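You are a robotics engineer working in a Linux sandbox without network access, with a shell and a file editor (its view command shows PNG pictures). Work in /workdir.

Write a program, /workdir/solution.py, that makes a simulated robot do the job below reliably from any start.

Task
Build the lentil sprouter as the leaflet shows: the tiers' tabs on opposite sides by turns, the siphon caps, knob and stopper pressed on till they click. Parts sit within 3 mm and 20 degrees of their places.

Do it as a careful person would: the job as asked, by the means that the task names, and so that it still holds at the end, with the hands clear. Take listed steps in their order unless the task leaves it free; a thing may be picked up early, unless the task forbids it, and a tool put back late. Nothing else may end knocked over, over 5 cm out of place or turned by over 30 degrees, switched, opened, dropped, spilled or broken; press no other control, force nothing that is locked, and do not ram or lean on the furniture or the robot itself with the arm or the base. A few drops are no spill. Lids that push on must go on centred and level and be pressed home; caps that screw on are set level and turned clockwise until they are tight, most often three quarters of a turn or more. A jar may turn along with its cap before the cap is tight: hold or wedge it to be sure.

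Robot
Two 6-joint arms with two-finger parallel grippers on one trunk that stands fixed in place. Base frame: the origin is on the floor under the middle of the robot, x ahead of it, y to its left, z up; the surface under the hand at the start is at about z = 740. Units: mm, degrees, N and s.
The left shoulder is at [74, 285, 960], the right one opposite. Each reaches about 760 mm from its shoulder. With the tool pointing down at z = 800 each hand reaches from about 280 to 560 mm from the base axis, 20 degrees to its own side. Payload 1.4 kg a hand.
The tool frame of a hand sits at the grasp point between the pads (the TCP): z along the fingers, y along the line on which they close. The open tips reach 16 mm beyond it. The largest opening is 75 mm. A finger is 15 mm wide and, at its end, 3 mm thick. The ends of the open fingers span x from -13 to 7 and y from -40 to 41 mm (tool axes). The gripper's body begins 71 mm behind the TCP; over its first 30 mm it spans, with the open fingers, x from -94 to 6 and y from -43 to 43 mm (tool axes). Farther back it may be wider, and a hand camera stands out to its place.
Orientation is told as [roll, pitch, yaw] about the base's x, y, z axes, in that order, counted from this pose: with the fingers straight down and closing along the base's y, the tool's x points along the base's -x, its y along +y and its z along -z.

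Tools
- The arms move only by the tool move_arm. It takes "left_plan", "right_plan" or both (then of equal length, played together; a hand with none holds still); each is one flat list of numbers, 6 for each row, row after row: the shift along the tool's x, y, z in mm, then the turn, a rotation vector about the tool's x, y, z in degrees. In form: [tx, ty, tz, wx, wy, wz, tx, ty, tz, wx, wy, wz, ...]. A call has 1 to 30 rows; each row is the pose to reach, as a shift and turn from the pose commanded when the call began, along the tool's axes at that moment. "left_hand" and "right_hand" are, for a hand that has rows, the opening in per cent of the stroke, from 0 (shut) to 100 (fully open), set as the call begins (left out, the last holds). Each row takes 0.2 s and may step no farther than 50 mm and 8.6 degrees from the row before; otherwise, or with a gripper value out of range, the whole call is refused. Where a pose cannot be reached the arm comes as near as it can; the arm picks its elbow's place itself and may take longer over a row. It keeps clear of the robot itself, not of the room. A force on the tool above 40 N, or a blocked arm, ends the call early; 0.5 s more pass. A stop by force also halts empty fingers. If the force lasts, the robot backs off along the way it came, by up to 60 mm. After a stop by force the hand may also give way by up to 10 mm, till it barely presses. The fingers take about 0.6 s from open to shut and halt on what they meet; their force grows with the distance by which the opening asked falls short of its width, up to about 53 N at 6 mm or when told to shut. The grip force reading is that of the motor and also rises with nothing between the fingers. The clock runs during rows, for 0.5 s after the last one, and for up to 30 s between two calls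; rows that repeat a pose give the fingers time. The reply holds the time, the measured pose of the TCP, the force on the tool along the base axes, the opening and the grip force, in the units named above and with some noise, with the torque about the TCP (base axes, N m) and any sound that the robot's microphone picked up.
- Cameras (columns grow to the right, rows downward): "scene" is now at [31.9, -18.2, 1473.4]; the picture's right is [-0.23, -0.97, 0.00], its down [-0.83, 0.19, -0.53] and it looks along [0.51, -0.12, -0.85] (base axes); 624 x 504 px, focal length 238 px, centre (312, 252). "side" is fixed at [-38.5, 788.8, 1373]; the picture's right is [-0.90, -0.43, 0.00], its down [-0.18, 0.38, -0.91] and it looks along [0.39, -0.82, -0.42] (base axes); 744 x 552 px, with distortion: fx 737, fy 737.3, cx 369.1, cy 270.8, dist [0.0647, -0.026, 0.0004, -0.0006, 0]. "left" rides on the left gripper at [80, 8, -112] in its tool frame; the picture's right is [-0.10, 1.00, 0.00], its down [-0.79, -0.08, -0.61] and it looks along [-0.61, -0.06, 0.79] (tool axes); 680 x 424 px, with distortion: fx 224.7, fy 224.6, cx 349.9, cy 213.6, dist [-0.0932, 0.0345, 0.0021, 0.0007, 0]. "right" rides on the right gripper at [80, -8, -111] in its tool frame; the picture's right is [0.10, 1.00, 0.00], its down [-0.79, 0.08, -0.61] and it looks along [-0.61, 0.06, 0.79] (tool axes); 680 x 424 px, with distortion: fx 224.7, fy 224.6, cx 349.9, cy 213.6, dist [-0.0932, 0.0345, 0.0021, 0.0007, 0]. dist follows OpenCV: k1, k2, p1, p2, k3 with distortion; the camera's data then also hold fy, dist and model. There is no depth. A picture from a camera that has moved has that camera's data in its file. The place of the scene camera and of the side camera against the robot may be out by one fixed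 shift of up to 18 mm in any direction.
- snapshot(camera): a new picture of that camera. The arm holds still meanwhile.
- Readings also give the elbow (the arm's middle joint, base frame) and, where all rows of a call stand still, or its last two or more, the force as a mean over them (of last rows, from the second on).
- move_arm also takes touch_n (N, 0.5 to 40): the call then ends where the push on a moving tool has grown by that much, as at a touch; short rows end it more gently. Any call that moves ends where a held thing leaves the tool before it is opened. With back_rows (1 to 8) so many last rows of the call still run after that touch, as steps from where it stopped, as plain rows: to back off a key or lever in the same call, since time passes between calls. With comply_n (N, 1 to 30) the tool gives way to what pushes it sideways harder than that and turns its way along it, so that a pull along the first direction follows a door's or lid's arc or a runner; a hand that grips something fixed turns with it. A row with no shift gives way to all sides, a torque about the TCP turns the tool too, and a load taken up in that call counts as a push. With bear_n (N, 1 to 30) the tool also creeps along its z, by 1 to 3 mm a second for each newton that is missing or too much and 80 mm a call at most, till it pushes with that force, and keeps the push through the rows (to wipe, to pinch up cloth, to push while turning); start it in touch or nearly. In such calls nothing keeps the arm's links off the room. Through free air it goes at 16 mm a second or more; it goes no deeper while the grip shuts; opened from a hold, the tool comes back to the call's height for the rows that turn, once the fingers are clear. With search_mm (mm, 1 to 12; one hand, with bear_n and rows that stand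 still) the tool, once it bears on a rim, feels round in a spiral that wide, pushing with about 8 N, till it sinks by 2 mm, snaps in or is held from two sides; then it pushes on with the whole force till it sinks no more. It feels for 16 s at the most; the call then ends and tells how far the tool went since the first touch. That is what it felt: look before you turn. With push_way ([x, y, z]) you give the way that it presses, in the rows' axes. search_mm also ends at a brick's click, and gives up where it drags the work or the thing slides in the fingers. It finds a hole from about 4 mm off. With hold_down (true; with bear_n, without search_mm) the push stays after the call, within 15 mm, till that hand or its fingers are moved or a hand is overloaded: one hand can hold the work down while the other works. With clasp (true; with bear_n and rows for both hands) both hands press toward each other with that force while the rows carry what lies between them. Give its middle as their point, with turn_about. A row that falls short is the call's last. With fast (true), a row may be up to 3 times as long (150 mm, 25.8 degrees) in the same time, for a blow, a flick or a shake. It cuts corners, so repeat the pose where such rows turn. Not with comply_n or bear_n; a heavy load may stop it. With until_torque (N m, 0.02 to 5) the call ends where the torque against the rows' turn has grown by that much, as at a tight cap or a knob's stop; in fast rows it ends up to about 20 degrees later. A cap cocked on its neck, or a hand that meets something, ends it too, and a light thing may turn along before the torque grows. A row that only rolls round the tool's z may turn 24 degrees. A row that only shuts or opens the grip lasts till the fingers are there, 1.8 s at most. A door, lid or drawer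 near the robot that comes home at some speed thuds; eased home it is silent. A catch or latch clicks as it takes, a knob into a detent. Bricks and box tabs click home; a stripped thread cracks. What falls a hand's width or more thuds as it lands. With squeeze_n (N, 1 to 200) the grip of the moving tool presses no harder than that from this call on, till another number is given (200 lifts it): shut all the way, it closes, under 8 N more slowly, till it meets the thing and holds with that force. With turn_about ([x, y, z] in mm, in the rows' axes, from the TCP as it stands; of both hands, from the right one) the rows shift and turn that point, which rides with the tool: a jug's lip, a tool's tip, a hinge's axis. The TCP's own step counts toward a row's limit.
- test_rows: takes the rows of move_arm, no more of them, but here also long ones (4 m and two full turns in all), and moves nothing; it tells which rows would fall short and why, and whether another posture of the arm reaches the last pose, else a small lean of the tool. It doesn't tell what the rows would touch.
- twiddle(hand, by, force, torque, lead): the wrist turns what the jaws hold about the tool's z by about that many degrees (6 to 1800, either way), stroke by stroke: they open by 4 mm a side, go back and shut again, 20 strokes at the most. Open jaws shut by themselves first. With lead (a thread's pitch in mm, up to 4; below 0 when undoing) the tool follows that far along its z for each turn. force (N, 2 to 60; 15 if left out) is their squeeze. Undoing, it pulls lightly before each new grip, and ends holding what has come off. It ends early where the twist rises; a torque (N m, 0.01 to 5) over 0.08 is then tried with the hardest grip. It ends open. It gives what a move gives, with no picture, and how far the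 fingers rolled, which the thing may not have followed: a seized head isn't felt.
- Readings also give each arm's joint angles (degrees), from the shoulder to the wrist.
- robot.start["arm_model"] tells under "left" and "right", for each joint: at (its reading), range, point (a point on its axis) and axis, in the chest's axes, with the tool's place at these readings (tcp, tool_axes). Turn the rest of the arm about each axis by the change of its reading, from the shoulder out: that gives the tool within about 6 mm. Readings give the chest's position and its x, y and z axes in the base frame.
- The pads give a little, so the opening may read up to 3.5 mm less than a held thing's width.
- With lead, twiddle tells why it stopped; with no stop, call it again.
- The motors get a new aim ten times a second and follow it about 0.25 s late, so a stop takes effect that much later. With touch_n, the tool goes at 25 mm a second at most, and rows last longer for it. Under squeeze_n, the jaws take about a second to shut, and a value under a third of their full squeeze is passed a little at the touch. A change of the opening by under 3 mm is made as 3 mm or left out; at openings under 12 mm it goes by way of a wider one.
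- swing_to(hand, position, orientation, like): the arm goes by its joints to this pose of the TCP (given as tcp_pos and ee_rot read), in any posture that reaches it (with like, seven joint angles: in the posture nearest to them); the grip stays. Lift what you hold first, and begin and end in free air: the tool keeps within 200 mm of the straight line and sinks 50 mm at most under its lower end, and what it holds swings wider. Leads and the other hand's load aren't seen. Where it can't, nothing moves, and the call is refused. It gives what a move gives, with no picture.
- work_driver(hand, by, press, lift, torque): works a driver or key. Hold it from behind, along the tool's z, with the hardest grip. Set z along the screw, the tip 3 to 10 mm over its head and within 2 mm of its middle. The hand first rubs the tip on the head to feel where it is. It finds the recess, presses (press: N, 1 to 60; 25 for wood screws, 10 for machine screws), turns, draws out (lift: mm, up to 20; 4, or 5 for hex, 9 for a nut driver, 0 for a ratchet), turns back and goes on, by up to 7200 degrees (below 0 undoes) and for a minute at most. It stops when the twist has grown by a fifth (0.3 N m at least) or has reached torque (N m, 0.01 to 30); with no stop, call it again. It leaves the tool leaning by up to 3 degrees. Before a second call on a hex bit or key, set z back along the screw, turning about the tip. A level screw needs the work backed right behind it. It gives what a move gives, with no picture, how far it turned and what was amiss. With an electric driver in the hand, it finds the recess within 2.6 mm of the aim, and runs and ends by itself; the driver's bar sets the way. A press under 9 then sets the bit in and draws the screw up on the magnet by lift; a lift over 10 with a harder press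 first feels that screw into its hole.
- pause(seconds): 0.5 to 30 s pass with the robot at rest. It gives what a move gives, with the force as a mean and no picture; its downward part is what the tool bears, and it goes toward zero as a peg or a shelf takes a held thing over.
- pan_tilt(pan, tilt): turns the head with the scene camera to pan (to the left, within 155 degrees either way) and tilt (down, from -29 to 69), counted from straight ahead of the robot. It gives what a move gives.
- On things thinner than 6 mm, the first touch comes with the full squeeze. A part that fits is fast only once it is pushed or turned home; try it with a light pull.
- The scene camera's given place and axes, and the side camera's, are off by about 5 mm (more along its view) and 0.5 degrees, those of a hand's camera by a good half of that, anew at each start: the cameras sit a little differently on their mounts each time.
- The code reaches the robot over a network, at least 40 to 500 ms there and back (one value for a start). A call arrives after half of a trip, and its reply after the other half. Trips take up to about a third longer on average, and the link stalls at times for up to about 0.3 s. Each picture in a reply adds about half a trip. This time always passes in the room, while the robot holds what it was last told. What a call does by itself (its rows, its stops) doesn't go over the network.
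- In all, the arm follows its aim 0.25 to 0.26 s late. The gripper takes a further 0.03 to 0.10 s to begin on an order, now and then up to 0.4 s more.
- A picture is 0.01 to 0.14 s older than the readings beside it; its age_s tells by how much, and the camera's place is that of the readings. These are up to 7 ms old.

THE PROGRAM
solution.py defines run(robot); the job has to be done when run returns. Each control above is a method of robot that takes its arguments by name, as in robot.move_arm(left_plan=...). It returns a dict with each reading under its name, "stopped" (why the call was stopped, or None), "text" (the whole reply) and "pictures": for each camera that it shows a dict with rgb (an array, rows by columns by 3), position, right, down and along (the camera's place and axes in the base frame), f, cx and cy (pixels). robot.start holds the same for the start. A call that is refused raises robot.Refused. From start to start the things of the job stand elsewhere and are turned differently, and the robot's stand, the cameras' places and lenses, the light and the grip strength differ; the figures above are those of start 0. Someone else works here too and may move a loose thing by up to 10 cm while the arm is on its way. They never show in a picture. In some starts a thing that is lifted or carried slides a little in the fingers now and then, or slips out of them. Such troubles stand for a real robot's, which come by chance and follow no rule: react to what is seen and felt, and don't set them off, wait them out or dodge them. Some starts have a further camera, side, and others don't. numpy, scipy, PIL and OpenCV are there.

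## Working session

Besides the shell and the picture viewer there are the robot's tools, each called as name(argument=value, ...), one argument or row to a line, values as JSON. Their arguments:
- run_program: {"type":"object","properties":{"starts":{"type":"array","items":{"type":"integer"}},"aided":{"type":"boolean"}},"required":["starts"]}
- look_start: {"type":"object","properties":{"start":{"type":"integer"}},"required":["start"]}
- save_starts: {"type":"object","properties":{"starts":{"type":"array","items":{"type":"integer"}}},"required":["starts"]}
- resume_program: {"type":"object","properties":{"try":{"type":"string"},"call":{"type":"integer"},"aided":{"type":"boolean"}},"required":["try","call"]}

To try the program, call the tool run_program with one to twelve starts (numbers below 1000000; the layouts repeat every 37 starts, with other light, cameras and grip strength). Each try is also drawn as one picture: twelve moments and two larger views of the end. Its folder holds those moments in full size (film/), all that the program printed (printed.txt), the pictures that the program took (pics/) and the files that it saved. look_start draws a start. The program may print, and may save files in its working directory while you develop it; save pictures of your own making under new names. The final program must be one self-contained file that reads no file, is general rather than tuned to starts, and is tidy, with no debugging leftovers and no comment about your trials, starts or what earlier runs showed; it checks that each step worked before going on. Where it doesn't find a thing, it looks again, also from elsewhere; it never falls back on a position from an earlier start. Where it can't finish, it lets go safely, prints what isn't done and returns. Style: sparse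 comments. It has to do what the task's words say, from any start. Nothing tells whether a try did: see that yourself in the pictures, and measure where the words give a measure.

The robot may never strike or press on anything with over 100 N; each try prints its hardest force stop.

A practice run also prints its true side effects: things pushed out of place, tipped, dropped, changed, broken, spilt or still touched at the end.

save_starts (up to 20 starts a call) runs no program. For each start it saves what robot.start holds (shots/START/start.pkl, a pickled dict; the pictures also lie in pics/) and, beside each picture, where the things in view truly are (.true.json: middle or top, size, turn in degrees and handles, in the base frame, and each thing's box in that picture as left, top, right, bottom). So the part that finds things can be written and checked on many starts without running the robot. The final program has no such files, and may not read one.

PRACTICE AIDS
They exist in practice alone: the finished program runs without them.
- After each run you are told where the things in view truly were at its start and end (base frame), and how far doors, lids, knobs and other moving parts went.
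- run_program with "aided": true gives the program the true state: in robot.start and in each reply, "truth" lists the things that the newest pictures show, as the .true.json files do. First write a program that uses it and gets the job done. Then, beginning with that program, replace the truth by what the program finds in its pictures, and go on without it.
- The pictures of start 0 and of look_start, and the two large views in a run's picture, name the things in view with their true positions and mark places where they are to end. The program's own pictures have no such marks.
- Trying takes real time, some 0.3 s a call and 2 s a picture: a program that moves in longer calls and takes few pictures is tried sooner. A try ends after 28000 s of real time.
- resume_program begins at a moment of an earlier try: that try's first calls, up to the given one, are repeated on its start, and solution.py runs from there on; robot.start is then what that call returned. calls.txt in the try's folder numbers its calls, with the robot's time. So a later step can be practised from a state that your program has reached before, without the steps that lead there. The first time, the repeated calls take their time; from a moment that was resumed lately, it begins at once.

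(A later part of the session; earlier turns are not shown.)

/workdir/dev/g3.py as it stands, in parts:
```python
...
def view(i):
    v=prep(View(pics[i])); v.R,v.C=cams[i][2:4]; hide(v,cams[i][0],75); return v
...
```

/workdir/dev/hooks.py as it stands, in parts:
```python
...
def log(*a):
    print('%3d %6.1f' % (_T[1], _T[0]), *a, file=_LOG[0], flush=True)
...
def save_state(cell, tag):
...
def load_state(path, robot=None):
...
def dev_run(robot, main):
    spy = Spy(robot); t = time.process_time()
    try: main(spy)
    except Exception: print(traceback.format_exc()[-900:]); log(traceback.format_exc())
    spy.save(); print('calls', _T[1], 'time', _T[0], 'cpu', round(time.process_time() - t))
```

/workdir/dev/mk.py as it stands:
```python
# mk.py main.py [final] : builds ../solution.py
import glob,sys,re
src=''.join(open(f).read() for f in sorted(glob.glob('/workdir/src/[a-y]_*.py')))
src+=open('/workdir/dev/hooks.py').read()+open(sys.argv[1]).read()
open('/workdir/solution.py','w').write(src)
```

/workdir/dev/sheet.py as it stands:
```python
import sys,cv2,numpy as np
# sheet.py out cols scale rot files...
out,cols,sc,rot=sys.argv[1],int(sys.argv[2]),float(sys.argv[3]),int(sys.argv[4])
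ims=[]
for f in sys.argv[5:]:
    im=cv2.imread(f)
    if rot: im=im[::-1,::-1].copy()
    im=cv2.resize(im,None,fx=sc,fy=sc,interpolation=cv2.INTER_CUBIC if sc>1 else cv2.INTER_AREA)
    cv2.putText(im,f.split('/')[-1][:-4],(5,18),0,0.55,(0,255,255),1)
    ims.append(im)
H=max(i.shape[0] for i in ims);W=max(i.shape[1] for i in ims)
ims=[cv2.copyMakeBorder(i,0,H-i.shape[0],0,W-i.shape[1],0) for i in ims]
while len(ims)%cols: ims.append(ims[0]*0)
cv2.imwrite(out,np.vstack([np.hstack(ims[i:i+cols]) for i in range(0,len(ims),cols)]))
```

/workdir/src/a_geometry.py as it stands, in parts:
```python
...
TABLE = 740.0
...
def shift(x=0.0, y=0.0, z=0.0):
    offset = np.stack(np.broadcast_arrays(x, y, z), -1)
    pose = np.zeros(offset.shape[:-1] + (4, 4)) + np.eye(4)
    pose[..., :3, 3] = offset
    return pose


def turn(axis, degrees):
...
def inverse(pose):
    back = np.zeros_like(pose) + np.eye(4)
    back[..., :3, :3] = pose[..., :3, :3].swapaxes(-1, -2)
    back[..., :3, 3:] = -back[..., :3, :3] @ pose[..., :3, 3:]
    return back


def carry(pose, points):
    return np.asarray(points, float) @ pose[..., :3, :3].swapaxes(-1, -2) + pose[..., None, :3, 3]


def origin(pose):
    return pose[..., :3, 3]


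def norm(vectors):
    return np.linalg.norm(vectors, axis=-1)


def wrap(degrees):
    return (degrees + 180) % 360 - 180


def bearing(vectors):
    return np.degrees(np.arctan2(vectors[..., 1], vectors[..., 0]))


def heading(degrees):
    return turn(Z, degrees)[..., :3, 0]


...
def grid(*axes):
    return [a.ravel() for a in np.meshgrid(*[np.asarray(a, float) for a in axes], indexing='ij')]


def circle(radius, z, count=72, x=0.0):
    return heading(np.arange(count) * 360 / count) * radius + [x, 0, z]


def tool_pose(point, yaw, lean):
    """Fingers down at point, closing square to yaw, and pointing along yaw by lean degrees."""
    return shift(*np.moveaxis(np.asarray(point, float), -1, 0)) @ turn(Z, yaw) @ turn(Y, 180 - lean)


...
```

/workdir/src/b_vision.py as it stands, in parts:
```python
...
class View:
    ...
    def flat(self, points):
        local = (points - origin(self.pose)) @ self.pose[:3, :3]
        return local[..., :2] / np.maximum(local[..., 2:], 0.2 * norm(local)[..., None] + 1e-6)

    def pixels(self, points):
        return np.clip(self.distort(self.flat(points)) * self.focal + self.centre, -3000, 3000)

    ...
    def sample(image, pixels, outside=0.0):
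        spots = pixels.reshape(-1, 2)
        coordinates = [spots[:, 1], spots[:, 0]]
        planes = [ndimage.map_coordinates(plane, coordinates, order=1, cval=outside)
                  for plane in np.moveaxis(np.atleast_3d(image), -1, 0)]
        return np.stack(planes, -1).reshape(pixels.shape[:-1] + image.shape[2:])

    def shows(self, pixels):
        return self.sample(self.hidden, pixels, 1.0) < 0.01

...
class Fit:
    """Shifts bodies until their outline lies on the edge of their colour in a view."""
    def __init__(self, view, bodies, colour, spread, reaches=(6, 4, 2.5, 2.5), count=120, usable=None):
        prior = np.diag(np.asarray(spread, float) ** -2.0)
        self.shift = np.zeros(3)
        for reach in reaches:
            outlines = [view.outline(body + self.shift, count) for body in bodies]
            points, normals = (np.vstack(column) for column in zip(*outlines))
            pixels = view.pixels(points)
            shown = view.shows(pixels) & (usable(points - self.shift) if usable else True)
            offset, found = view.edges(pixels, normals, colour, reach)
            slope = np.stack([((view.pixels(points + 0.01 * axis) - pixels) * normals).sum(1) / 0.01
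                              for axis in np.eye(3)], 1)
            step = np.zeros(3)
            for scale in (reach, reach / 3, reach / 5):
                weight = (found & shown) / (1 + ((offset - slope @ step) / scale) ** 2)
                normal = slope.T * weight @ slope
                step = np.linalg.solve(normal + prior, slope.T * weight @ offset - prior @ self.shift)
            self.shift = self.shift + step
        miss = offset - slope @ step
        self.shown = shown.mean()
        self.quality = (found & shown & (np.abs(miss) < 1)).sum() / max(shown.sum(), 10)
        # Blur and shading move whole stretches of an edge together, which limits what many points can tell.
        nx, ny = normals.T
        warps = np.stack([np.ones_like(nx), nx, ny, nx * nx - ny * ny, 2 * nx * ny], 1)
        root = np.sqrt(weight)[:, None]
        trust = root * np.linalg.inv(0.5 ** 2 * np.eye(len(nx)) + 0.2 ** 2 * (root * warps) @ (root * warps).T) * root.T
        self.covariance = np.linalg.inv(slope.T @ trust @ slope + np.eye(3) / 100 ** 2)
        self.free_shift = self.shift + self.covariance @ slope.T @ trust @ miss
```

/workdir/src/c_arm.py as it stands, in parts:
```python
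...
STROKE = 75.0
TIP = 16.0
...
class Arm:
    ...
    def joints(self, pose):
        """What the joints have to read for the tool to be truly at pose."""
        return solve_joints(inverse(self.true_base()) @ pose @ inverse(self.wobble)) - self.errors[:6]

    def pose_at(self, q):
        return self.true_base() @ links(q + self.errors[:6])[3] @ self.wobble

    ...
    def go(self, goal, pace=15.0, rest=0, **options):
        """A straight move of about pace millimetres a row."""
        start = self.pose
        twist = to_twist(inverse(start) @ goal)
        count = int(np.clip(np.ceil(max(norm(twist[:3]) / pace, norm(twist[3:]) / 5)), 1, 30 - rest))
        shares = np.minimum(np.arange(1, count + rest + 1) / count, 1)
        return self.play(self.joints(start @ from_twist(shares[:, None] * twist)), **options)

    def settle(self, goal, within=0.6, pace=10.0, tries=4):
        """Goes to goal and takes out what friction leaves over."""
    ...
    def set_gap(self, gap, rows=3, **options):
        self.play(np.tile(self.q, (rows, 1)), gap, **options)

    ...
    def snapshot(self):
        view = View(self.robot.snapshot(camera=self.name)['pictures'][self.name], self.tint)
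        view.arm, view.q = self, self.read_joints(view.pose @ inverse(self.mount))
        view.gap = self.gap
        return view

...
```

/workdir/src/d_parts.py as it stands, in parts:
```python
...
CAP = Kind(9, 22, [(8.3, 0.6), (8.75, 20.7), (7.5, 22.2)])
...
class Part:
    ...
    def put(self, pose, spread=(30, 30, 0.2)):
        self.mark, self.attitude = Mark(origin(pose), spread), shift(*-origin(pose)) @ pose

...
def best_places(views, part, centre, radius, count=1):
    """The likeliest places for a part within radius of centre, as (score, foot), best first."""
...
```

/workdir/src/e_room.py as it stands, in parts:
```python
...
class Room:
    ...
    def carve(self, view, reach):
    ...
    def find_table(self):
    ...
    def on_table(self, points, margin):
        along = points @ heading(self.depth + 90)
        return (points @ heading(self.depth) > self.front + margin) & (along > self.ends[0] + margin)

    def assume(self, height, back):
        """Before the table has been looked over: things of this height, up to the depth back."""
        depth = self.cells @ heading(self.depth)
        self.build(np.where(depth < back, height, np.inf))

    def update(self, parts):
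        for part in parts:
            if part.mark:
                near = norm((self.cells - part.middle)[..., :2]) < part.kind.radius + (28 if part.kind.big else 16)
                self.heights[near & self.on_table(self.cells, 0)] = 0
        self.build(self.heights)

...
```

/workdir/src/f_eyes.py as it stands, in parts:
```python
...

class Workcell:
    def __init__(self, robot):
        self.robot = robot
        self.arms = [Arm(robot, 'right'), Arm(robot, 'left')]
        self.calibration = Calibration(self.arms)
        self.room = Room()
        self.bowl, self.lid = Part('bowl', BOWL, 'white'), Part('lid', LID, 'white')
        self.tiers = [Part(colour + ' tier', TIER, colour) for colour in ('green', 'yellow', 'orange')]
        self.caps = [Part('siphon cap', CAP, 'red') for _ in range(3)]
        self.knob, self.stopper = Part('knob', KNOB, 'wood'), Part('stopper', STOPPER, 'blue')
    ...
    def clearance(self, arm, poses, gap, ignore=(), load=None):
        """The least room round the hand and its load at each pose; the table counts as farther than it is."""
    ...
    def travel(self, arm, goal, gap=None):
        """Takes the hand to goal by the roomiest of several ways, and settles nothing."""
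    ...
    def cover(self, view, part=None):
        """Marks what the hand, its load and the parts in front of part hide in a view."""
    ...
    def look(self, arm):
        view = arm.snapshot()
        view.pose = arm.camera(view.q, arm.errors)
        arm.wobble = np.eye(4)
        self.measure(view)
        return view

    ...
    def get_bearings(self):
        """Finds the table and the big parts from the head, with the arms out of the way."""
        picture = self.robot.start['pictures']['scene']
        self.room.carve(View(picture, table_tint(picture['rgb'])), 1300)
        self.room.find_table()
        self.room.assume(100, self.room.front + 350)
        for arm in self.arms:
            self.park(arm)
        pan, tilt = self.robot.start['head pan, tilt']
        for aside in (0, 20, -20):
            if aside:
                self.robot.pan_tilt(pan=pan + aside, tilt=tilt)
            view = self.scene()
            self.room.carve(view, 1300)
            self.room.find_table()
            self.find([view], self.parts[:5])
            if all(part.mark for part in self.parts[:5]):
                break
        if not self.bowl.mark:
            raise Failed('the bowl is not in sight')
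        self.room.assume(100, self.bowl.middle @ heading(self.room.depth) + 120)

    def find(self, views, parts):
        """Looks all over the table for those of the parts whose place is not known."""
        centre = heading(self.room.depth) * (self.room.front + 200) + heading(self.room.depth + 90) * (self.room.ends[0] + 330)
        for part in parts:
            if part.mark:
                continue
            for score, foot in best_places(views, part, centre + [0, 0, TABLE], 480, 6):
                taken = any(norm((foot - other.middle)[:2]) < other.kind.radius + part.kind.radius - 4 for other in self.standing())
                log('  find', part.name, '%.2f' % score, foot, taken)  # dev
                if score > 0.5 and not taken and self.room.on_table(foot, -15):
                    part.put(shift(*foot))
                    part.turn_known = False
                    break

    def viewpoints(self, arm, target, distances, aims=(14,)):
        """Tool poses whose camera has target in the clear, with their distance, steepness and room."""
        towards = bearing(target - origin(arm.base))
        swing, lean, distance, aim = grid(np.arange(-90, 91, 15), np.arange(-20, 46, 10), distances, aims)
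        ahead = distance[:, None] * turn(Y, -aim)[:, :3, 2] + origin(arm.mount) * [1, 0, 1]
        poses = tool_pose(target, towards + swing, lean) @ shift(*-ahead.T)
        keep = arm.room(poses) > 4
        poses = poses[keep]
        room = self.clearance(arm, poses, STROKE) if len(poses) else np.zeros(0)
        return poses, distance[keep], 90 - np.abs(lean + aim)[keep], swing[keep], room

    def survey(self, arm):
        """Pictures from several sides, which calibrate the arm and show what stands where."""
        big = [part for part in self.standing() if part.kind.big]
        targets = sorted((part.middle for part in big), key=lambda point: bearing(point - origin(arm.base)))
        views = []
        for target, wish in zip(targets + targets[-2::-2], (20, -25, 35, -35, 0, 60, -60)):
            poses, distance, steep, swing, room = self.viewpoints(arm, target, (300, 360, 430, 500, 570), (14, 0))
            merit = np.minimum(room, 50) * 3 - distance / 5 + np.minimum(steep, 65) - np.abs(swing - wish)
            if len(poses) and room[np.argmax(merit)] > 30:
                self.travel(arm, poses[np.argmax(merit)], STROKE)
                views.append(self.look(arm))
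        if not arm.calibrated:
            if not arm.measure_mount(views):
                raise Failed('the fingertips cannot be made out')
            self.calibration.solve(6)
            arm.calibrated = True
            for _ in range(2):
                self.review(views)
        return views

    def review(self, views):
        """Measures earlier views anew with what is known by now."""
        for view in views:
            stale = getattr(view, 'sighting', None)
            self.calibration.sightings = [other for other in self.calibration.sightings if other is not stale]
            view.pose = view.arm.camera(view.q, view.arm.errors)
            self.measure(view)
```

View /workdir/dev/a.png

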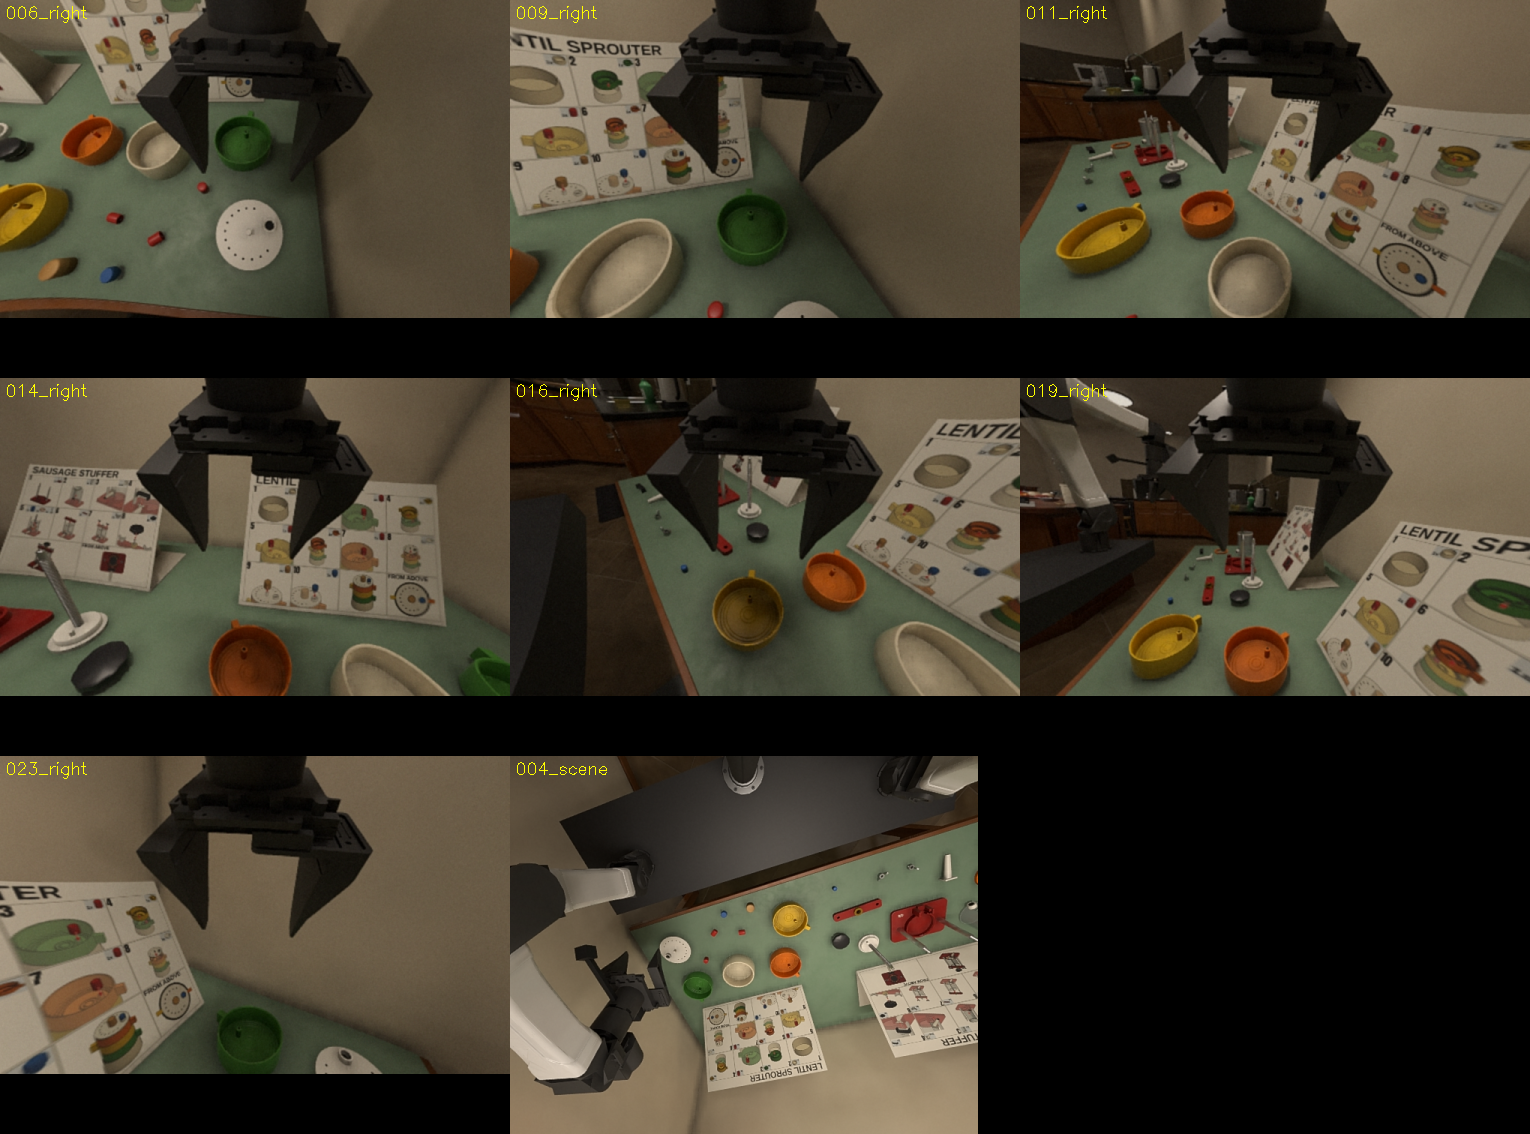

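```bash
cd /workdir/src; python - <<'E'
import re
s=open('f_eyes.py').read()
a=s.index("    def survey(self, arm):"); b=s.index("        if not arm.calibrated:\n            if not arm.measure_mount")
s=s[:a]+'''    def survey(self, arm):
        """Pictures from several sides, which calibrate the arm and show what stands where."""
        ahead, left = heading(self.room.depth), heading(self.room.depth + 90)
        places = np.array([part.middle for part in self.standing() if part.kind.big])
        low, high = (places @ left).min(), (places @ left).max()
        views = []
        for share, depth, swing_wish, lean_wish in SURVEY:
            target = (low + share * (high - low)) * left + (self.room.front + depth) * ahead + [0, 0, TABLE]
            poses, distance, swing, lean, room = self.viewpoints(arm, target, (300, 350, 400, 460, 530), (14, 25, 38))
            merit = np.minimum(room, 40) * 4 - distance / 4 - np.abs(lean - lean_wish) * 1.5 - np.abs(swing - swing_wish)
            if len(poses) and room[np.argmax(merit)] > 25:
                self.travel(arm, poses[np.argmax(merit)], STROKE)
                views.append(self.look(arm))
'''+s[b:]
s=s.replace('''        """Tool poses whose camera has target in the clear, with their distance, steepness and room."""''','''        """Tool poses whose camera sees target at an angle aim off the fingers' direction, and their traits."""''')
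s=s.replace("return poses, distance[keep], 90 - np.abs(lean + aim)[keep], swing[keep], room","return poses, distance[keep], swing[keep], lean[keep], room")
s=s.replace('''class Workcell:
''','''# Where to look first: share of the way from right to left, depth on the table, swing and lean of the hand.
SURVEY = [(0.15, 150, 15, -10), (0.3, 260, 50, 20), (0.5, 140, -30, -10), (0.85, 160, -45, 0), (0.7, 280, 10, 25),
          (0.55, 130, 55, -10)]


class Workcell:
''')
s=s.replace("self.room.assume(100, self.bowl.middle","self.room.assume(70, self.bowl.middle")
a=s.index("    def find(self, views, parts):"); b=s.index("    def viewpoints(")
s=s[:a]+'''    def find(self, views, parts):
        """Looks all over the table for those of the parts whose place is not known."""
        room = self.room
        centre = heading(room.depth) * (room.front + 200) + heading(room.depth + 90) * (room.ends[0] + 330) + [0, 0, TABLE]
        for part in parts:
            if part.mark:
                continue
            best = (0.5, None)
            for score, foot in best_places(views, part, centre, 480, 6):
                taken = any(norm((foot - other.middle)[:2]) < other.kind.radius + part.kind.radius - 4
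                            for other in self.standing())
                if taken or score < 0.5 or not room.on_table(foot, -15):
                    continue
                if not part.kind.big:
                    misfit, pose = self.posture(views, part, foot)
                    score = score - misfit / 2
                else:
                    pose = shift(*foot)
                log('  find', part.name, '%.2f' % score, foot)  # dev
                if score > best[0]:
                    best = (score, pose)
            if best[1] is not None:
                part.put(best[1], (30, 30, 0.2))
                part.turn_known = False

    def posture(self, views, part, foot):
        """Whether a small part stands or lies at foot, and which way: the misfit (0 to 1) and the pose."""
        kind = part.kind
        views = [view for view in views if view.shows(view.pixels(foot + circle(20, 10, 8))).all()
                 and norm(view.flat(foot)) < 1.3]
        views = sorted(views, key=lambda view: norm(foot - origin(view.pose)))[:3]
        if not views:
            return 0.5, shift(*foot)

        def lying(yaw):
            return shift(*foot) @ shift(z=kind.radius) @ turn(Z, yaw) @ turn(Y, 90) @ shift(z=-kind.height / 2)

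        def trial(pose):
            fits = [Fit(view, [carry(pose, kind.body)], part.colour, [6, 6, 0.5], (6, 3, 2.5), 40) for view in views]
            return np.mean([fit.misfit for fit in fits]), shift(*np.median([fit.shift for fit in fits], 0) * [1, 1, 0]) @ pose

        standing = trial(shift(*foot))
        if standing[0] < 0.1 and len(views) > 1:
            return standing
        yaw = min(np.arange(0, 180, 15.0), key=lambda yaw: trial(lying(yaw))[0])
        fallen = min((trial(lying(yaw + more)) for more in (-8, -4, 0, 4, 8)), key=lambda result: result[0])
        log('  posture', part.name, foot, 'standing %.2f lying %.2f' % (standing[0], fallen[0]), bearing(fallen[1][:3, 2]))  # dev
        return standing if standing[0] < fallen[0] + (0 if kind is CAP else 0.15) else fallen

    def find_turn(self, view, part):
        """A tier's or the lid's turn, from the dark hole of its pipe or neck."""
        x, z, radius = part.kind.hole
        self.cover(view, part)
        eye, light = origin(view.pose), view.smooth.max(-1)

        def contrast(yaws):
            poses = shift(*part.mark.point) @ turn(Z, yaws)
            inner = view.pixels(carry(poses, circle(0.45 * radius, z, 6, x)))
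            outer = view.pixels(carry(poses, circle(radius + 1.6, z, 12, x)))
            ring = np.percentile(view.sample(light, outer), 35, axis=1)
            return np.log((ring + 0.05) / (view.sample(light, inner).mean(1) + 0.05)) * view.shows(outer).all(1)

        yaws = np.arange(0, 360, 1.5)
        strength = contrast(yaws)
        yaw = yaws[np.argmax(strength)]
        rival = strength[np.abs(wrap(yaws - yaw)) > 20].max()
        spot = origin(shift(*part.mark.point) @ turn(Z, yaw) @ shift(x, 0, z))
        for _ in range(3):
            patch = spot + np.vstack([circle(share * (radius + 1.2), 0, int(30 * share)) for share in (0.2, 0.4, 0.6, 0.8, 1)])
            values = view.sample(light, view.pixels(patch))
            weight = np.maximum((values.min() + np.percentile(values[-30:], 35)) / 2 - values, 0) + 1e-9
            spot = weight @ patch / weight.sum()
        offset = spot - part.mark.point
        log('    turn', part.name, 'd %.0f strength %.2f rival %.2f yaw %.1f -> %.1f r %.1f' % (norm(spot - eye), strength.max(), rival, yaw, bearing(offset), norm(offset[:2])))  # dev
        if strength.max() < max(0.15, 2 * rival) or abs(norm(offset[:2]) - x) > 3:
            return None
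        part.attitude, part.turn_known = turn(Z, bearing(offset)), True
        return spot

'''+s[b:]
open('f_eyes.py','w').write(s)
s=open('b_vision.py').read()
s=s.replace("        # Blur and shading","        self.misfit = np.where(found, np.minimum(miss ** 2 / 2, 1), 1)[shown].mean() if shown.any() else 1.0\n        # Blur and shading")
open('b_vision.py','w').write(s)
E
cd ../dev; cat > x1.py <<'E'
def main(robot):
    c = Workcell(robot)
    c.get_bearings()
    arm = min(c.arms, key=lambda a: norm(c.bowl.middle - origin(a.base)))
    views = c.survey(arm)
    c.find(views, c.parts)
    c.review(views)
    c.room.heights[:] = np.inf
    for v in views: c.room.carve(v, 800)
    c.room.find_table(); c.room.update(c.parts)
    for p in c.parts: log(p.name, p.mark and p.middle, p.mark and bearing(p.attitude[:3,2]), p.mark and p.upright)
    for p in c.parts[1:5]:
        for v in views: c.find_turn(v, p)
    log(arm.errors)
    save_state(c, 'survey')
def run(robot): dev_run(robot, main)
E
python mk.py x1.py
```

```text
(no output)
```

run_program(
  starts=[3],
)

```text
start 3: the program ran to its end; ended at 26 s after 15 calls; force stops 0; side effects: none; picture: runs/009_start3/film.png
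truly, at the start (base frame, mm): sprouter catch bowl middle [508.0, -189.0, 765.0], turned -89.0 degrees; green sprouting tier middle [540.0, -360.0, 761.0], turned -9.0 degrees; yellow sprouting tier middle [367.0, 39.0, 761.0], turned 49.0 degrees; orange sprouting tier middle [533.0, -13.0, 761.0], turned 29.0 degrees; sprouter lid middle [366.0, -381.0, 752.0], turned -69.0 degrees; siphon cap middle [368.0, -132.0, 749.0], turned -97.0 degrees; siphon cap middle [341.0, -223.0, 749.0], turned -52.0 degrees; siphon cap middle [436.0, -291.0, 751.0], turned -102.0 degrees; wooden lid knob middle [287.0, -79.0, 754.0], turned 59.0 degrees; filler stopper middle [285.0, -168.0, 752.0], turned 62.0 degrees; vent cap middle [307.0, 188.0, 748.0], turned -89.0 degrees; stuffer crosshead middle [402.0, 250.0, 751.0], turned -85.0 degrees; hand wheel middle [497.0, 186.0, 752.0], turned -89.0 degrees; wing nut middle [310.0, 328.0, 750.0], turned -59.0 degrees; stuffer piston middle [541.0, 282.0, 822.0], turned -149.0 degrees; wing nut middle [309.0, 413.0, 750.0], turned -119.0 degrees
truly, at the end (base frame, mm): sprouter catch bowl middle [508.0, -189.0, 765.0], turned -89.0 degrees; green sprouting tier middle [540.0, -360.0, 761.0], turned -9.0 degrees; yellow sprouting tier middle [367.0, 39.0, 761.0], turned 49.0 degrees; orange sprouting tier middle [533.0, -13.0, 761.0], turned 29.0 degrees; sprouter lid middle [366.0, -381.0, 752.0], turned -69.0 degrees; siphon cap middle [368.0, -132.0, 749.0], turned -97.0 degrees; siphon cap middle [341.0, -223.0, 749.0], turned -52.0 degrees; siphon cap middle [436.0, -291.0, 751.0], turned -102.0 degrees; wooden lid knob middle [287.0, -79.0, 754.0], turned 59.0 degrees; filler stopper middle [285.0, -168.0, 752.0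], turned 62.0 degrees; wing nut middle [309.0, 413.0, 750.0], turned -119.0 degrees; wing nut middle [310.0, 328.0, 750.0], turned -59.0 degrees; stuffing nozzle middle [339.0, 514.0, 751.0], turned -89.0 degrees; hand wheel middle [497.0, 186.0, 752.0], turned -89.0 degrees; vent cap middle [307.0, 188.0, 748.0], turned -89.0 degrees; leaflet middle [757.0, -185.0, 873.0], turned -89.0 degrees
calls 15 time 26.1 cpu 9
```

```bash
cd /workdir; d=$(ls -d runs/*_start3 | tail -1); grep -v "  play\|sight" $d/out.txt | cut -c1-200 | tail -85;  python dev/sheet.py dev/a.png 3 0.75 1 $(ls $d/pics/*_right.png | tail -6)
```

```text
 13   22.7   look right 3 wobble [ 0.43 -0.85 -0.66  0.28  0.1  -0.13] miss [-0.2  -0.51  0.64 -0.36  0.49 -0.43 -0.31  0.24  0.11]
 13   22.7 travel right [ 392.67 -118.17  915.96] [ 37.86  36.72  72.17  75.59  97.89 -46.62] cost 132 room 44 17
 15   26.1   look right 3 wobble [-0.33  0.2  -0.28 -0.05 -0.1   0.  ] miss [ 0.04  0.03 -0.02  0.01 -0.14 -0.24 -0.12  0.02  0.25]
 15   26.1 mount right [[-2.28 -0.31 -0.2 ]
 [-2.35 -0.29 -0.32]
 [-2.25 -0.31 -0.35]
 [-2.3  -0.3  -0.21]
 [-2.41 -0.28 -0.43]
 [-2.4  -0.23  0.01]]
 15   26.1   look right 4 wobble [ 0.2   0.49  0.45 -0.26 -0.01  0.09] miss [-0.45  0.58  3.85 -0.08 -0.   -0.23  1.24  0.18  1.86  0.23  0.49 -1.11]
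 15   26.1   look right 4 wobble [ 0.27 -0.38 -0.65  0.15  0.    0.17] miss [-0.13  0.15 -1.11 -0.09 -0.07  0.37 -1.82 -0.23 -2.49 -1.29  0.38 -3.81]
 15   26.1   look right 4 wobble [-0.31  0.55  0.79 -0.2   0.03  0.06] miss [ 0.11 -0.11 -0.07  0.27 -0.07  0.32  2.47 -0.24  3.17 -0.08  0.02 -0.16]
 15   26.1   look right 5 wobble [ 0.04  0.34 -0.33  0.07 -0.01 -0.19] miss [ 0.35  0.32 -0.56 -0.85 -0.13  0.49  0.    0.08 -0.05 -0.03 -0.16 -0.72 -0.97 -0.43  1.09]
 15   26.1   look right 3 wobble [ 0.54 -0.51 -0.7   0.23  0.13 -0.12] miss [-0.15 -0.53  0.61 -0.59  0.46 -0.54 -0.33  0.26 -0.31]
 15   26.1   look right 3 wobble [-0.15  0.52  0.17 -0.13 -0.04 -0.04] miss [-0.08 -0.13  0.14 -0.05 -0.17 -1.1   0.22 -0.01 -0.44]
 15   26.1   look right 4 wobble [ 0.23  0.6   0.54 -0.28  0.    0.11] miss [-0.47  0.57  3.6   0.07 -0.   -0.11  1.33  0.09  1.87  0.22  0.49 -1.19]
 15   26.1   look right 4 wobble [ 0.32 -0.35 -0.68  0.16 -0.    0.18] miss [-0.13  0.13 -1.02 -0.12 -0.12  0.46 -1.69 -0.25 -2.34 -1.3   0.44 -3.92]
 15   26.1   look right 4 wobble [-0.31  0.55  0.81 -0.2   0.03  0.05] miss [ 0.11 -0.1  -0.    0.28 -0.07  0.31  2.55 -0.25  3.33 -0.14 -0.   -0.11]
 15   26.1   look right 5 wobble [ 0.05  0.34 -0.36  0.07 -0.01 -0.19] miss [ 0.31  0.31 -0.5  -0.86 -0.13  0.5   0.    0.08 -0.05 -0.03 -0.17 -0.68 -1.14 -0.5   1.22]
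 15   26.1   look right 3 wobble [ 0.55 -0.5  -0.73  0.22  0.13 -0.11] miss [-0.15 -0.54  0.62 -0.54  0.43 -0.51 -0.34  0.24 -0.28]
 15   26.1   look right 3 wobble [-0.15  0.51  0.18 -0.13 -0.04 -0.04] miss [-0.07 -0.12  0.12 -0.07 -0.18 -1.19  0.24 -0.01 -0.46]
 15   26.1   posture siphon cap [ 433.79 -292.32  740.  ] standing 0.27 lying 0.40 109.0
 15   26.1   find siphon cap 0.85 [ 433.79 -292.32  740.  ]
 15   26.1   posture siphon cap [ 366.29 -134.82  740.  ] standing 0.54 lying 0.09 83.0
 15   26.1   find siphon cap 0.94 [ 366.29 -134.82  740.  ]
 15   26.1   posture siphon cap [ 338.79 -224.82  740.  ] standing 0.54 lying 0.05 128.0
 15   26.1   find siphon cap 0.92 [ 338.79 -224.82  740.  ]
 15   26.1   posture siphon cap [413.79 177.68 740.  ] standing 0.60 lying 0.56 26.0
 15   26.1   find siphon cap 0.29 [413.79 177.68 740.  ]
 15   26.1   posture siphon cap [ 433.79 -292.32  740.  ] standing 0.27 lying 0.40 109.0
 15   26.1   find siphon cap 0.85 [ 433.79 -292.32  740.  ]
 15   26.1   posture siphon cap [ 338.79 -224.82  740.  ] standing 0.54 lying 0.05 128.0
 15   26.1   find siphon cap 0.92 [ 338.79 -224.82  740.  ]
 15   26.1   posture siphon cap [413.79 177.68 740.  ] standing 0.60 lying 0.56 26.0
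 15   26.1   find siphon cap 0.29 [413.79 177.68 740.  ]
 15   26.1   posture siphon cap [ 433.79 -292.32  740.  ] standing 0.27 lying 0.40 109.0
 15   26.1   find siphon cap 0.85 [ 433.79 -292.32  740.  ]
 15   26.1   posture siphon cap [413.79 177.68 740.  ] standing 0.60 lying 0.56 26.0
 15   26.1   find siphon cap 0.29 [413.79 177.68 740.  ]
 15   26.1   find knob 0.99 [286.29 -79.82 740.  ]
 15   26.1   find stopper 0.92 [ 281.29 -167.32  740.  ]
 15   26.1   posture stopper [313.79 175.18 740.  ] standing 0.67 lying 0.58 119.99999999999999
 15   26.1   find stopper 0.35 [313.79 175.18 740.  ]
 15   26.1   look right 9 wobble [ 0.23  0.61  0.5  -0.28  0.    0.11] miss [-0.47  0.57  3.5   0.09 -0.   -0.11  1.45  0.14  2.04  0.25  0.54 -1.33  1.98 -0.6   3.27  4.88 -4.58 12.93  1.42 -2.26 29.
 15   26.1   look right 8 wobble [ 0.37 -0.49 -0.52  0.15 -0.    0.15] miss [-0.13  0.16 -0.8  -0.21 -0.17  0.71 -1.71 -0.33 -2.06 -1.31  0.57 -3.81  0.87 -0.4   1.34 -0.58  0.34 -0.69  0.68 -1.87  2.
 15   26.1   look right 9 wobble [-0.16  0.56  0.75 -0.22  0.01  0.06] miss [ 0.09 -0.21 -0.24  0.2  -0.11  0.14  2.31 -0.34  2.89 -0.08 -0.09 -0.1   1.28 -3.11  8.53 -1.68 -2.69  6.59 -7.39 -1.33 16.
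 15   26.1   look right 8 wobble [ 0.37  0.39 -0.46  0.07 -0.02 -0.19] miss [ 0.56  0.32 -0.81 -0.6  -0.07  0.23  0.07  0.07 -0.05 -0.05 -0.23 -0.94 -0.69 -0.37  1.02 -4.57 -5.84  9.66 -5.09 -4.15  5.
 15   26.1   look right 3 wobble [ 0.53 -0.46 -0.73  0.23  0.15 -0.1 ] miss [-0.1  -0.5   0.55 -0.71  0.46 -0.6  -0.43  0.4  -0.68]
 15   26.1   look right 7 wobble [-0.27  0.23  0.52 -0.11 -0.08 -0.05] miss [-0.39 -0.24  0.63 -0.45 -0.27 -0.83  0.04  0.1  -0.58  0.58 -2.4   6.68  0.39 -0.61  0.54  1.26 -0.57  3.23 -2.16  2.56 -5.
 15   26.1 table 0.0 252.0 [-504.  552.]
 15   26.1 bowl [ 506.26 -191.47  764.91] 0.0 True
 15   26.1 green tier [ 525.72 -362.    761.03] 0.0 True
 15   26.1 yellow tier [361.55  30.67 760.98] 0.0 True
 15   26.1 orange tier [525.17 -20.6  761.03] 0.0 True
 15   26.1 lid [ 361.27 -381.26  745.41] 0.0 True
 15   26.1 siphon cap [ 366.64 -133.45  748.98] 83.0 False
 15   26.1 siphon cap [ 339.57 -224.07  749.04] 128.0 False
 15   26.1 siphon cap [ 433.25 -292.51  751.08] 0.0 True
 15   26.1 knob [286.98 -78.65 753.98] 0.0 True
 15   26.1 stopper [ 282.79 -166.98  751.57] 0.0 True
 15   26.1     turn green tier d 329 strength 0.00 rival 0.00 yaw 106.5 -> 105.5 r 38.8
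 15   26.1     turn green tier d 265 strength 0.60 rival 0.04 yaw 354.0 -> -6.3 r 27.3
 15   26.1     turn green tier d 402 strength 0.00 rival 0.00 yaw 0.0 -> 4.7 r 28.4
 15   26.1     turn green tier d 472 strength 0.07 rival 0.03 yaw 354.0 -> 7.6 r 21.2
 15   26.1     turn green tier d 313 strength 0.00 rival 0.00 yaw 0.0 -> -0.0 r 28.0
 15   26.1     turn green tier d 367 strength 0.00 rival 0.00 yaw 0.0 -> -0.0 r 28.0
 15   26.1     turn yellow tier d 496 strength 0.06 rival 0.00 yaw 57.0 -> 54.2 r 37.9
 15   26.1     turn yellow tier d 493 strength 0.00 rival -0.02 yaw 186.0 -> 164.9 r 25.7
 15   26.1     turn yellow tier d 351 strength 0.36 rival 0.02 yaw 52.5 -> 53.2 r 27.2
 15   26.1     turn yellow tier d 279 strength 0.12 rival 0.01 yaw 51.0 -> 50.0 r 25.5
 15   26.1     turn yellow tier d 343 strength 0.28 rival 0.02 yaw 57.0 -> 57.4 r 28.5
 15   26.1     turn yellow tier d 361 strength 0.06 rival -0.00 yaw 54.0 -> 50.4 r 26.3
 15   26.1     turn orange tier d 465 strength 0.00 rival 0.00 yaw 177.0 -> 160.4 r 28.3
 15   26.1     turn orange tier d 458 strength -0.00 rival -0.00 yaw 0.0 -> 11.7 r 18.3
 15   26.1     turn orange tier d 343 strength 0.02 rival -0.00 yaw 198.0 -> -161.1 r 37.8
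 15   26.1     turn orange tier d 339 strength 0.09 rival 0.01 yaw 24.0 -> 22.7 r 28.5
 15   26.1     turn orange tier d 338 strength 0.02 rival 0.01 yaw 33.0 -> 34.2 r 35.8
 15   26.1     turn orange tier d 363 strength -0.00 rival -0.00 yaw 4.5 -> 12.8 r 33.0
 15   26.1     turn lid d 285 strength 1.56 rival 0.10 yaw 288.0 -> -71.5 r 35.2
 15   26.1     turn lid d 228 strength 0.00 rival 0.00 yaw 0.0 -> -0.0 r 36.0
 15   26.1     turn lid d 367 strength 0.87 rival 0.11 yaw 289.5 -> -70.7 r 33.6
 15   26.1     turn lid d 444 strength 0.09 rival 0.00 yaw 6.0 -> 7.0 r 37.2
 15   26.1     turn lid d 289 strength 0.00 rival 0.00 yaw 0.0 -> -0.0 r 36.0
 15   26.1     turn lid d 344 strength 0.00 rival 0.00 yaw 0.0 -> -0.0 r 36.0
 15   26.1 [-1.02  0.83  0.34  1.53 -1.84 -0.19  4.12 -0.55 -0.87 -0.44 -1.12 -0.16  2.25  0.45 -0.91 -0.09 -0.26 -0.22]
```

View /workdir/dev/a.png

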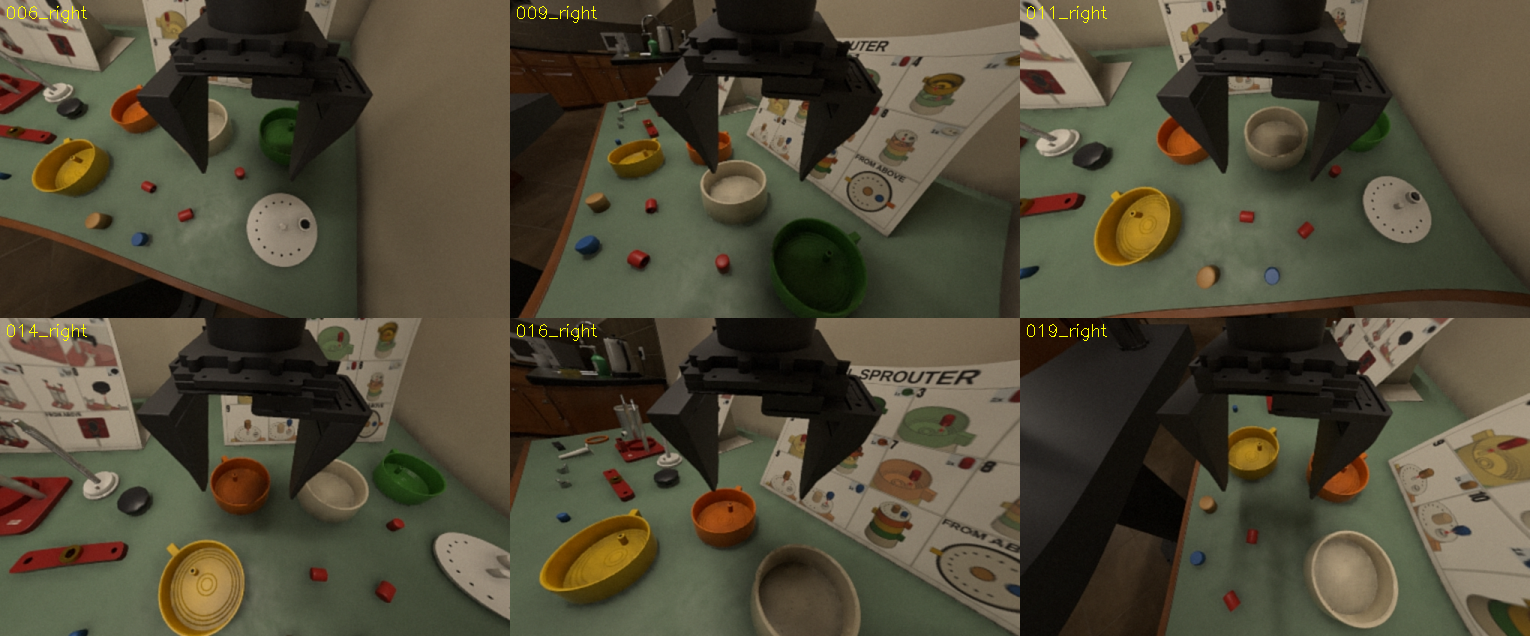

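```bash
cd /workdir/src; cat > g_hands.py <<'E'


# ---------------------------------------------------------------- handling

def lifted(pose, height):
    return shift(z=height) @ pose


def wall_grips(arm, part, depth=19.0):
    """Tool poses with one finger on each side of a part's wall, and their lean."""
    towards = bearing(part.middle - origin(arm.base))
    swing, lean, side = grid(np.arange(-110, 111, 10), np.arange(-5, 51, 5), (-1, 1))
    yaw = towards + swing
    beyond = -depth / 2 * (np.tan(np.radians(42.3 - lean)) - np.tan(np.radians(lean)))
    tip = (part.mark.point + (side * (part.kind.wall + 1.7))[:, None] * heading(yaw + 90)
           + beyond[:, None] * heading(yaw) + [0, 0, part.kind.height - depth])
    return tool_pose(tip, yaw, lean) @ shift(-1.2, 0, 1 - TIP), lean


class Handler(Workcell):
    def inspect(self, arm, part):
        """A close look from above; for a tier or the lid, until its turn is known."""
        tried = []
        for _ in range(3):
            poses, distance, swing, lean, room = self.viewpoints(arm, part.middle, (200, 230, 260, 300, 350), (8, 16))
            if not len(poses):
                break
            merit = np.minimum(room, 25) * 6 - distance / 2 - np.maximum(lean, 10) - np.abs(swing) / 5
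            for earlier in tried:
                merit = merit + np.minimum(np.abs(swing - earlier), 45) * 2
            tried.append(swing[np.argmax(merit)])
            self.travel(arm, poses[np.argmax(merit)])
            view = self.look(arm)
            if not part.mark:
                return None
            if part.seen is view and (not part.kind.hole or self.find_turn(view, part) is not None):
                return view
        return None

    def held_fit(self, arm, view, spread=(3, 3, 3)):
        part = arm.held
        self.cover(view, part)
        pose = arm.pose_at(view.q) @ arm.grip
        fit = Fit(view, [carry(pose, part.kind.body)], part.colour, spread, (8, 5, 3, 2.5, 2.5), 160 if part.kind.big else 60)
        self.cover(view)
        log('  held', part.name, 'shown %.2f q %.2f' % (fit.shown, fit.quality), fit.shift, 'sd', np.sqrt(np.diag(fit.covariance)))  # dev
        return fit

    def seize(self, arm, part):
        arm.set_gap(0, 4)
        arm.held, arm.grip = part, inverse(arm.pose) @ part.pose
        part.mark = None

    def let_go(self, arm, gap):
        part, pose = arm.held, arm.pose @ arm.grip
        arm.set_gap(gap, 4)
        arm.held = None
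        return part, pose
E
cd ../dev; cat >> hooks.py <<'E'
def tr(cell, *names):
    for t in cell.robot.truth or []:
        if any(n in t['name'] for n in names): log('TRUTH', t['name'], t['centre'], 'yaw', t['yaw'], 'tilt', t['tilt'], t['foot_top_z'])
def side(cell, *names):
    cell.robot.snapshot(camera='side'); tr(cell, *names)
E
cat > x2.py <<'E'
def move_wall(c, arm, part, goal):
    poses, lean = wall_grips(arm, part)
    places = goal @ inverse(part.pose) @ poses
    room = arm.room(poses, lifted(poses, 35), places, lifted(places, 40))
    clear = np.minimum(c.clearance(arm, poses, 26), c.clearance(arm, places, 26, ignore=[part]))
    merit = np.minimum(room, 12) * 3 + np.minimum(clear, 8) * 5 - np.abs(lean - 15) / 2
    k = np.argmax(merit); log('grip', room[k], clear[k], lean[k], arm.joints(poses[k]), arm.joints(places[k]))
    rel = inverse(part.pose) @ poses[k]
    c.travel(arm, lifted(poses[k], 40), 26)
    c.look(arm)
    arm.go(lifted(part.pose @ rel, 22)); arm.go(part.pose @ rel, 8)
    c.seize(arm, part); side(c, part.name)
    arm.go(lifted(arm.pose, 50))
    v = c.look(arm); f = c.held_fit(arm, v); side(c, part.name)
    log('expect', origin(arm.pose @ arm.grip @ shift(z=part.kind.height/2)))
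    return v, f
def main(robot):
    c = load_state('/workdir/runs/009_start3/state_015_survey.pkl', robot); c.__class__ = Handler
    arm = c.arms[0]
    c.inspect(arm, c.bowl)
    goal = shift(460, -200, TABLE)
    move_wall(c, arm, c.bowl, goal)
    goal = shift(445, -205, TABLE)
    c.travel(arm, lifted(goal @ inverse(arm.grip), 30))
    arm.go(lifted(goal @ inverse(arm.grip), 6))
    for i in range(7): arm.go(lifted(arm.pose, -1.5), rest=2)
    side(c, 'bowl')
    part, pose = c.let_go(arm, 26); part.put(shift(pose[0,3], pose[1,3], TABLE))
    arm.go(lifted(arm.pose, 45)); c.look(arm); side(c, 'bowl')
    c.inspect(arm, c.bowl)
    g = c.tiers[0]
    c.inspect(arm, g)
    save_state(c, 'green')
    goal = c.bowl.pose @ shift(z=45.5) @ turn(Z, -89)
    v, f = move_wall(c, arm, g, goal)
    c.travel(arm, lifted(goal @ inverse(arm.grip), 30))
    v = c.look(arm); f = c.held_fit(arm, v); side(c, 'green', 'bowl')
    arm.grip = inverse(arm.pose) @ shift(*f.shift) @ arm.pose @ arm.grip
    goal = c.bowl.pose @ shift(z=45.5) @ turn(Z, -89)
    arm.settle(lifted(goal @ inverse(arm.grip), 9)); side(c, 'green', 'bowl')
    save_state(c, 'over')
    for i in range(9): arm.go(lifted(arm.pose, -1.5), rest=2)
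    side(c, 'green', 'bowl')
    part, pose = c.let_go(arm, 26); part.put(goal); part.built = True; c.stack.append(part)
    arm.go(lifted(arm.pose, 45)); c.look(arm); side(c, 'green', 'bowl')
    c.inspect(arm, g)
    save_state(c, 'placed')
def run(robot): dev_run(robot, main)
E
python mk.py x2.py
```

```text
(no output)
```

resume_program(
  try="009_start3",
  call=15,
  aided=true,
)

```text
start 3: the program ran to its end; ended at 102 s after 64 calls; force stops 0; side effects: none; picture: runs/010_start3/film.png
truly, at the start (base frame, mm): sprouter catch bowl middle [508.0, -189.0, 765.0], turned -89.0 degrees; green sprouting tier middle [540.0, -360.0, 761.0], turned -9.0 degrees; yellow sprouting tier middle [367.0, 39.0, 761.0], turned 49.0 degrees; orange sprouting tier middle [533.0, -13.0, 761.0], turned 29.0 degrees; sprouter lid middle [366.0, -381.0, 752.0], turned -69.0 degrees; siphon cap middle [368.0, -132.0, 749.0], turned -97.0 degrees; siphon cap middle [341.0, -223.0, 749.0], turned -52.0 degrees; siphon cap middle [436.0, -291.0, 751.0], turned -102.0 degrees; wooden lid knob middle [287.0, -79.0, 754.0], turned 59.0 degrees; filler stopper middle [285.0, -168.0, 752.0], turned 62.0 degrees; vent cap middle [307.0, 188.0, 748.0], turned -89.0 degrees; stuffer crosshead middle [402.0, 250.0, 751.0], turned -85.0 degrees; hand wheel middle [497.0, 186.0, 752.0], turned -89.0 degrees; wing nut middle [310.0, 328.0, 750.0], turned -59.0 degrees; stuffer piston middle [541.0, 282.0, 822.0], turned -149.0 degrees; wing nut middle [309.0, 413.0, 750.0], turned -119.0 degrees
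truly, at the end (base frame, mm): sprouter catch bowl middle [449.0, -203.0, 765.0], turned -86.0 degrees; green sprouting tier middle [450.0, -212.0, 805.0], turned -89.0 degrees; yellow sprouting tier middle [367.0, 39.0, 761.0], turned 49.0 degrees; orange sprouting tier middle [533.0, -13.0, 761.0], turned 29.0 degrees; sprouter lid middle [366.0, -381.0, 752.0], turned -69.0 degrees; siphon cap middle [368.0, -132.0, 749.0], turned -97.0 degrees; siphon cap middle [341.0, -223.0, 749.0], turned -52.0 degrees; siphon cap middle [436.0, -291.0, 751.0], turned -102.0 degrees; wooden lid knob middle [287.0, -79.0, 754.0], turned 59.0 degrees; filler stopper middle [285.0, -168.0, 752.0], turned 62.0 degrees; leaflet middle [757.0, -185.0, 873.0], turned -89.0 degrees; wing nut middle [309.0, 413.0, 750.0], turned -119.0 degrees; wing nut middle [310.0, 328.0, 750.0], turned -59.0 degrees; stuffing nozzle middle [339.0, 514.0, 751.0], turned -89.0 degrees; hand wheel middle [497.0, 186.0, 752.0], turned -89.0 degrees; vent cap middle [307.0, 188.0, 748.0], turned -89.0 degrees
calls 79 time 102.2 cpu 3
```

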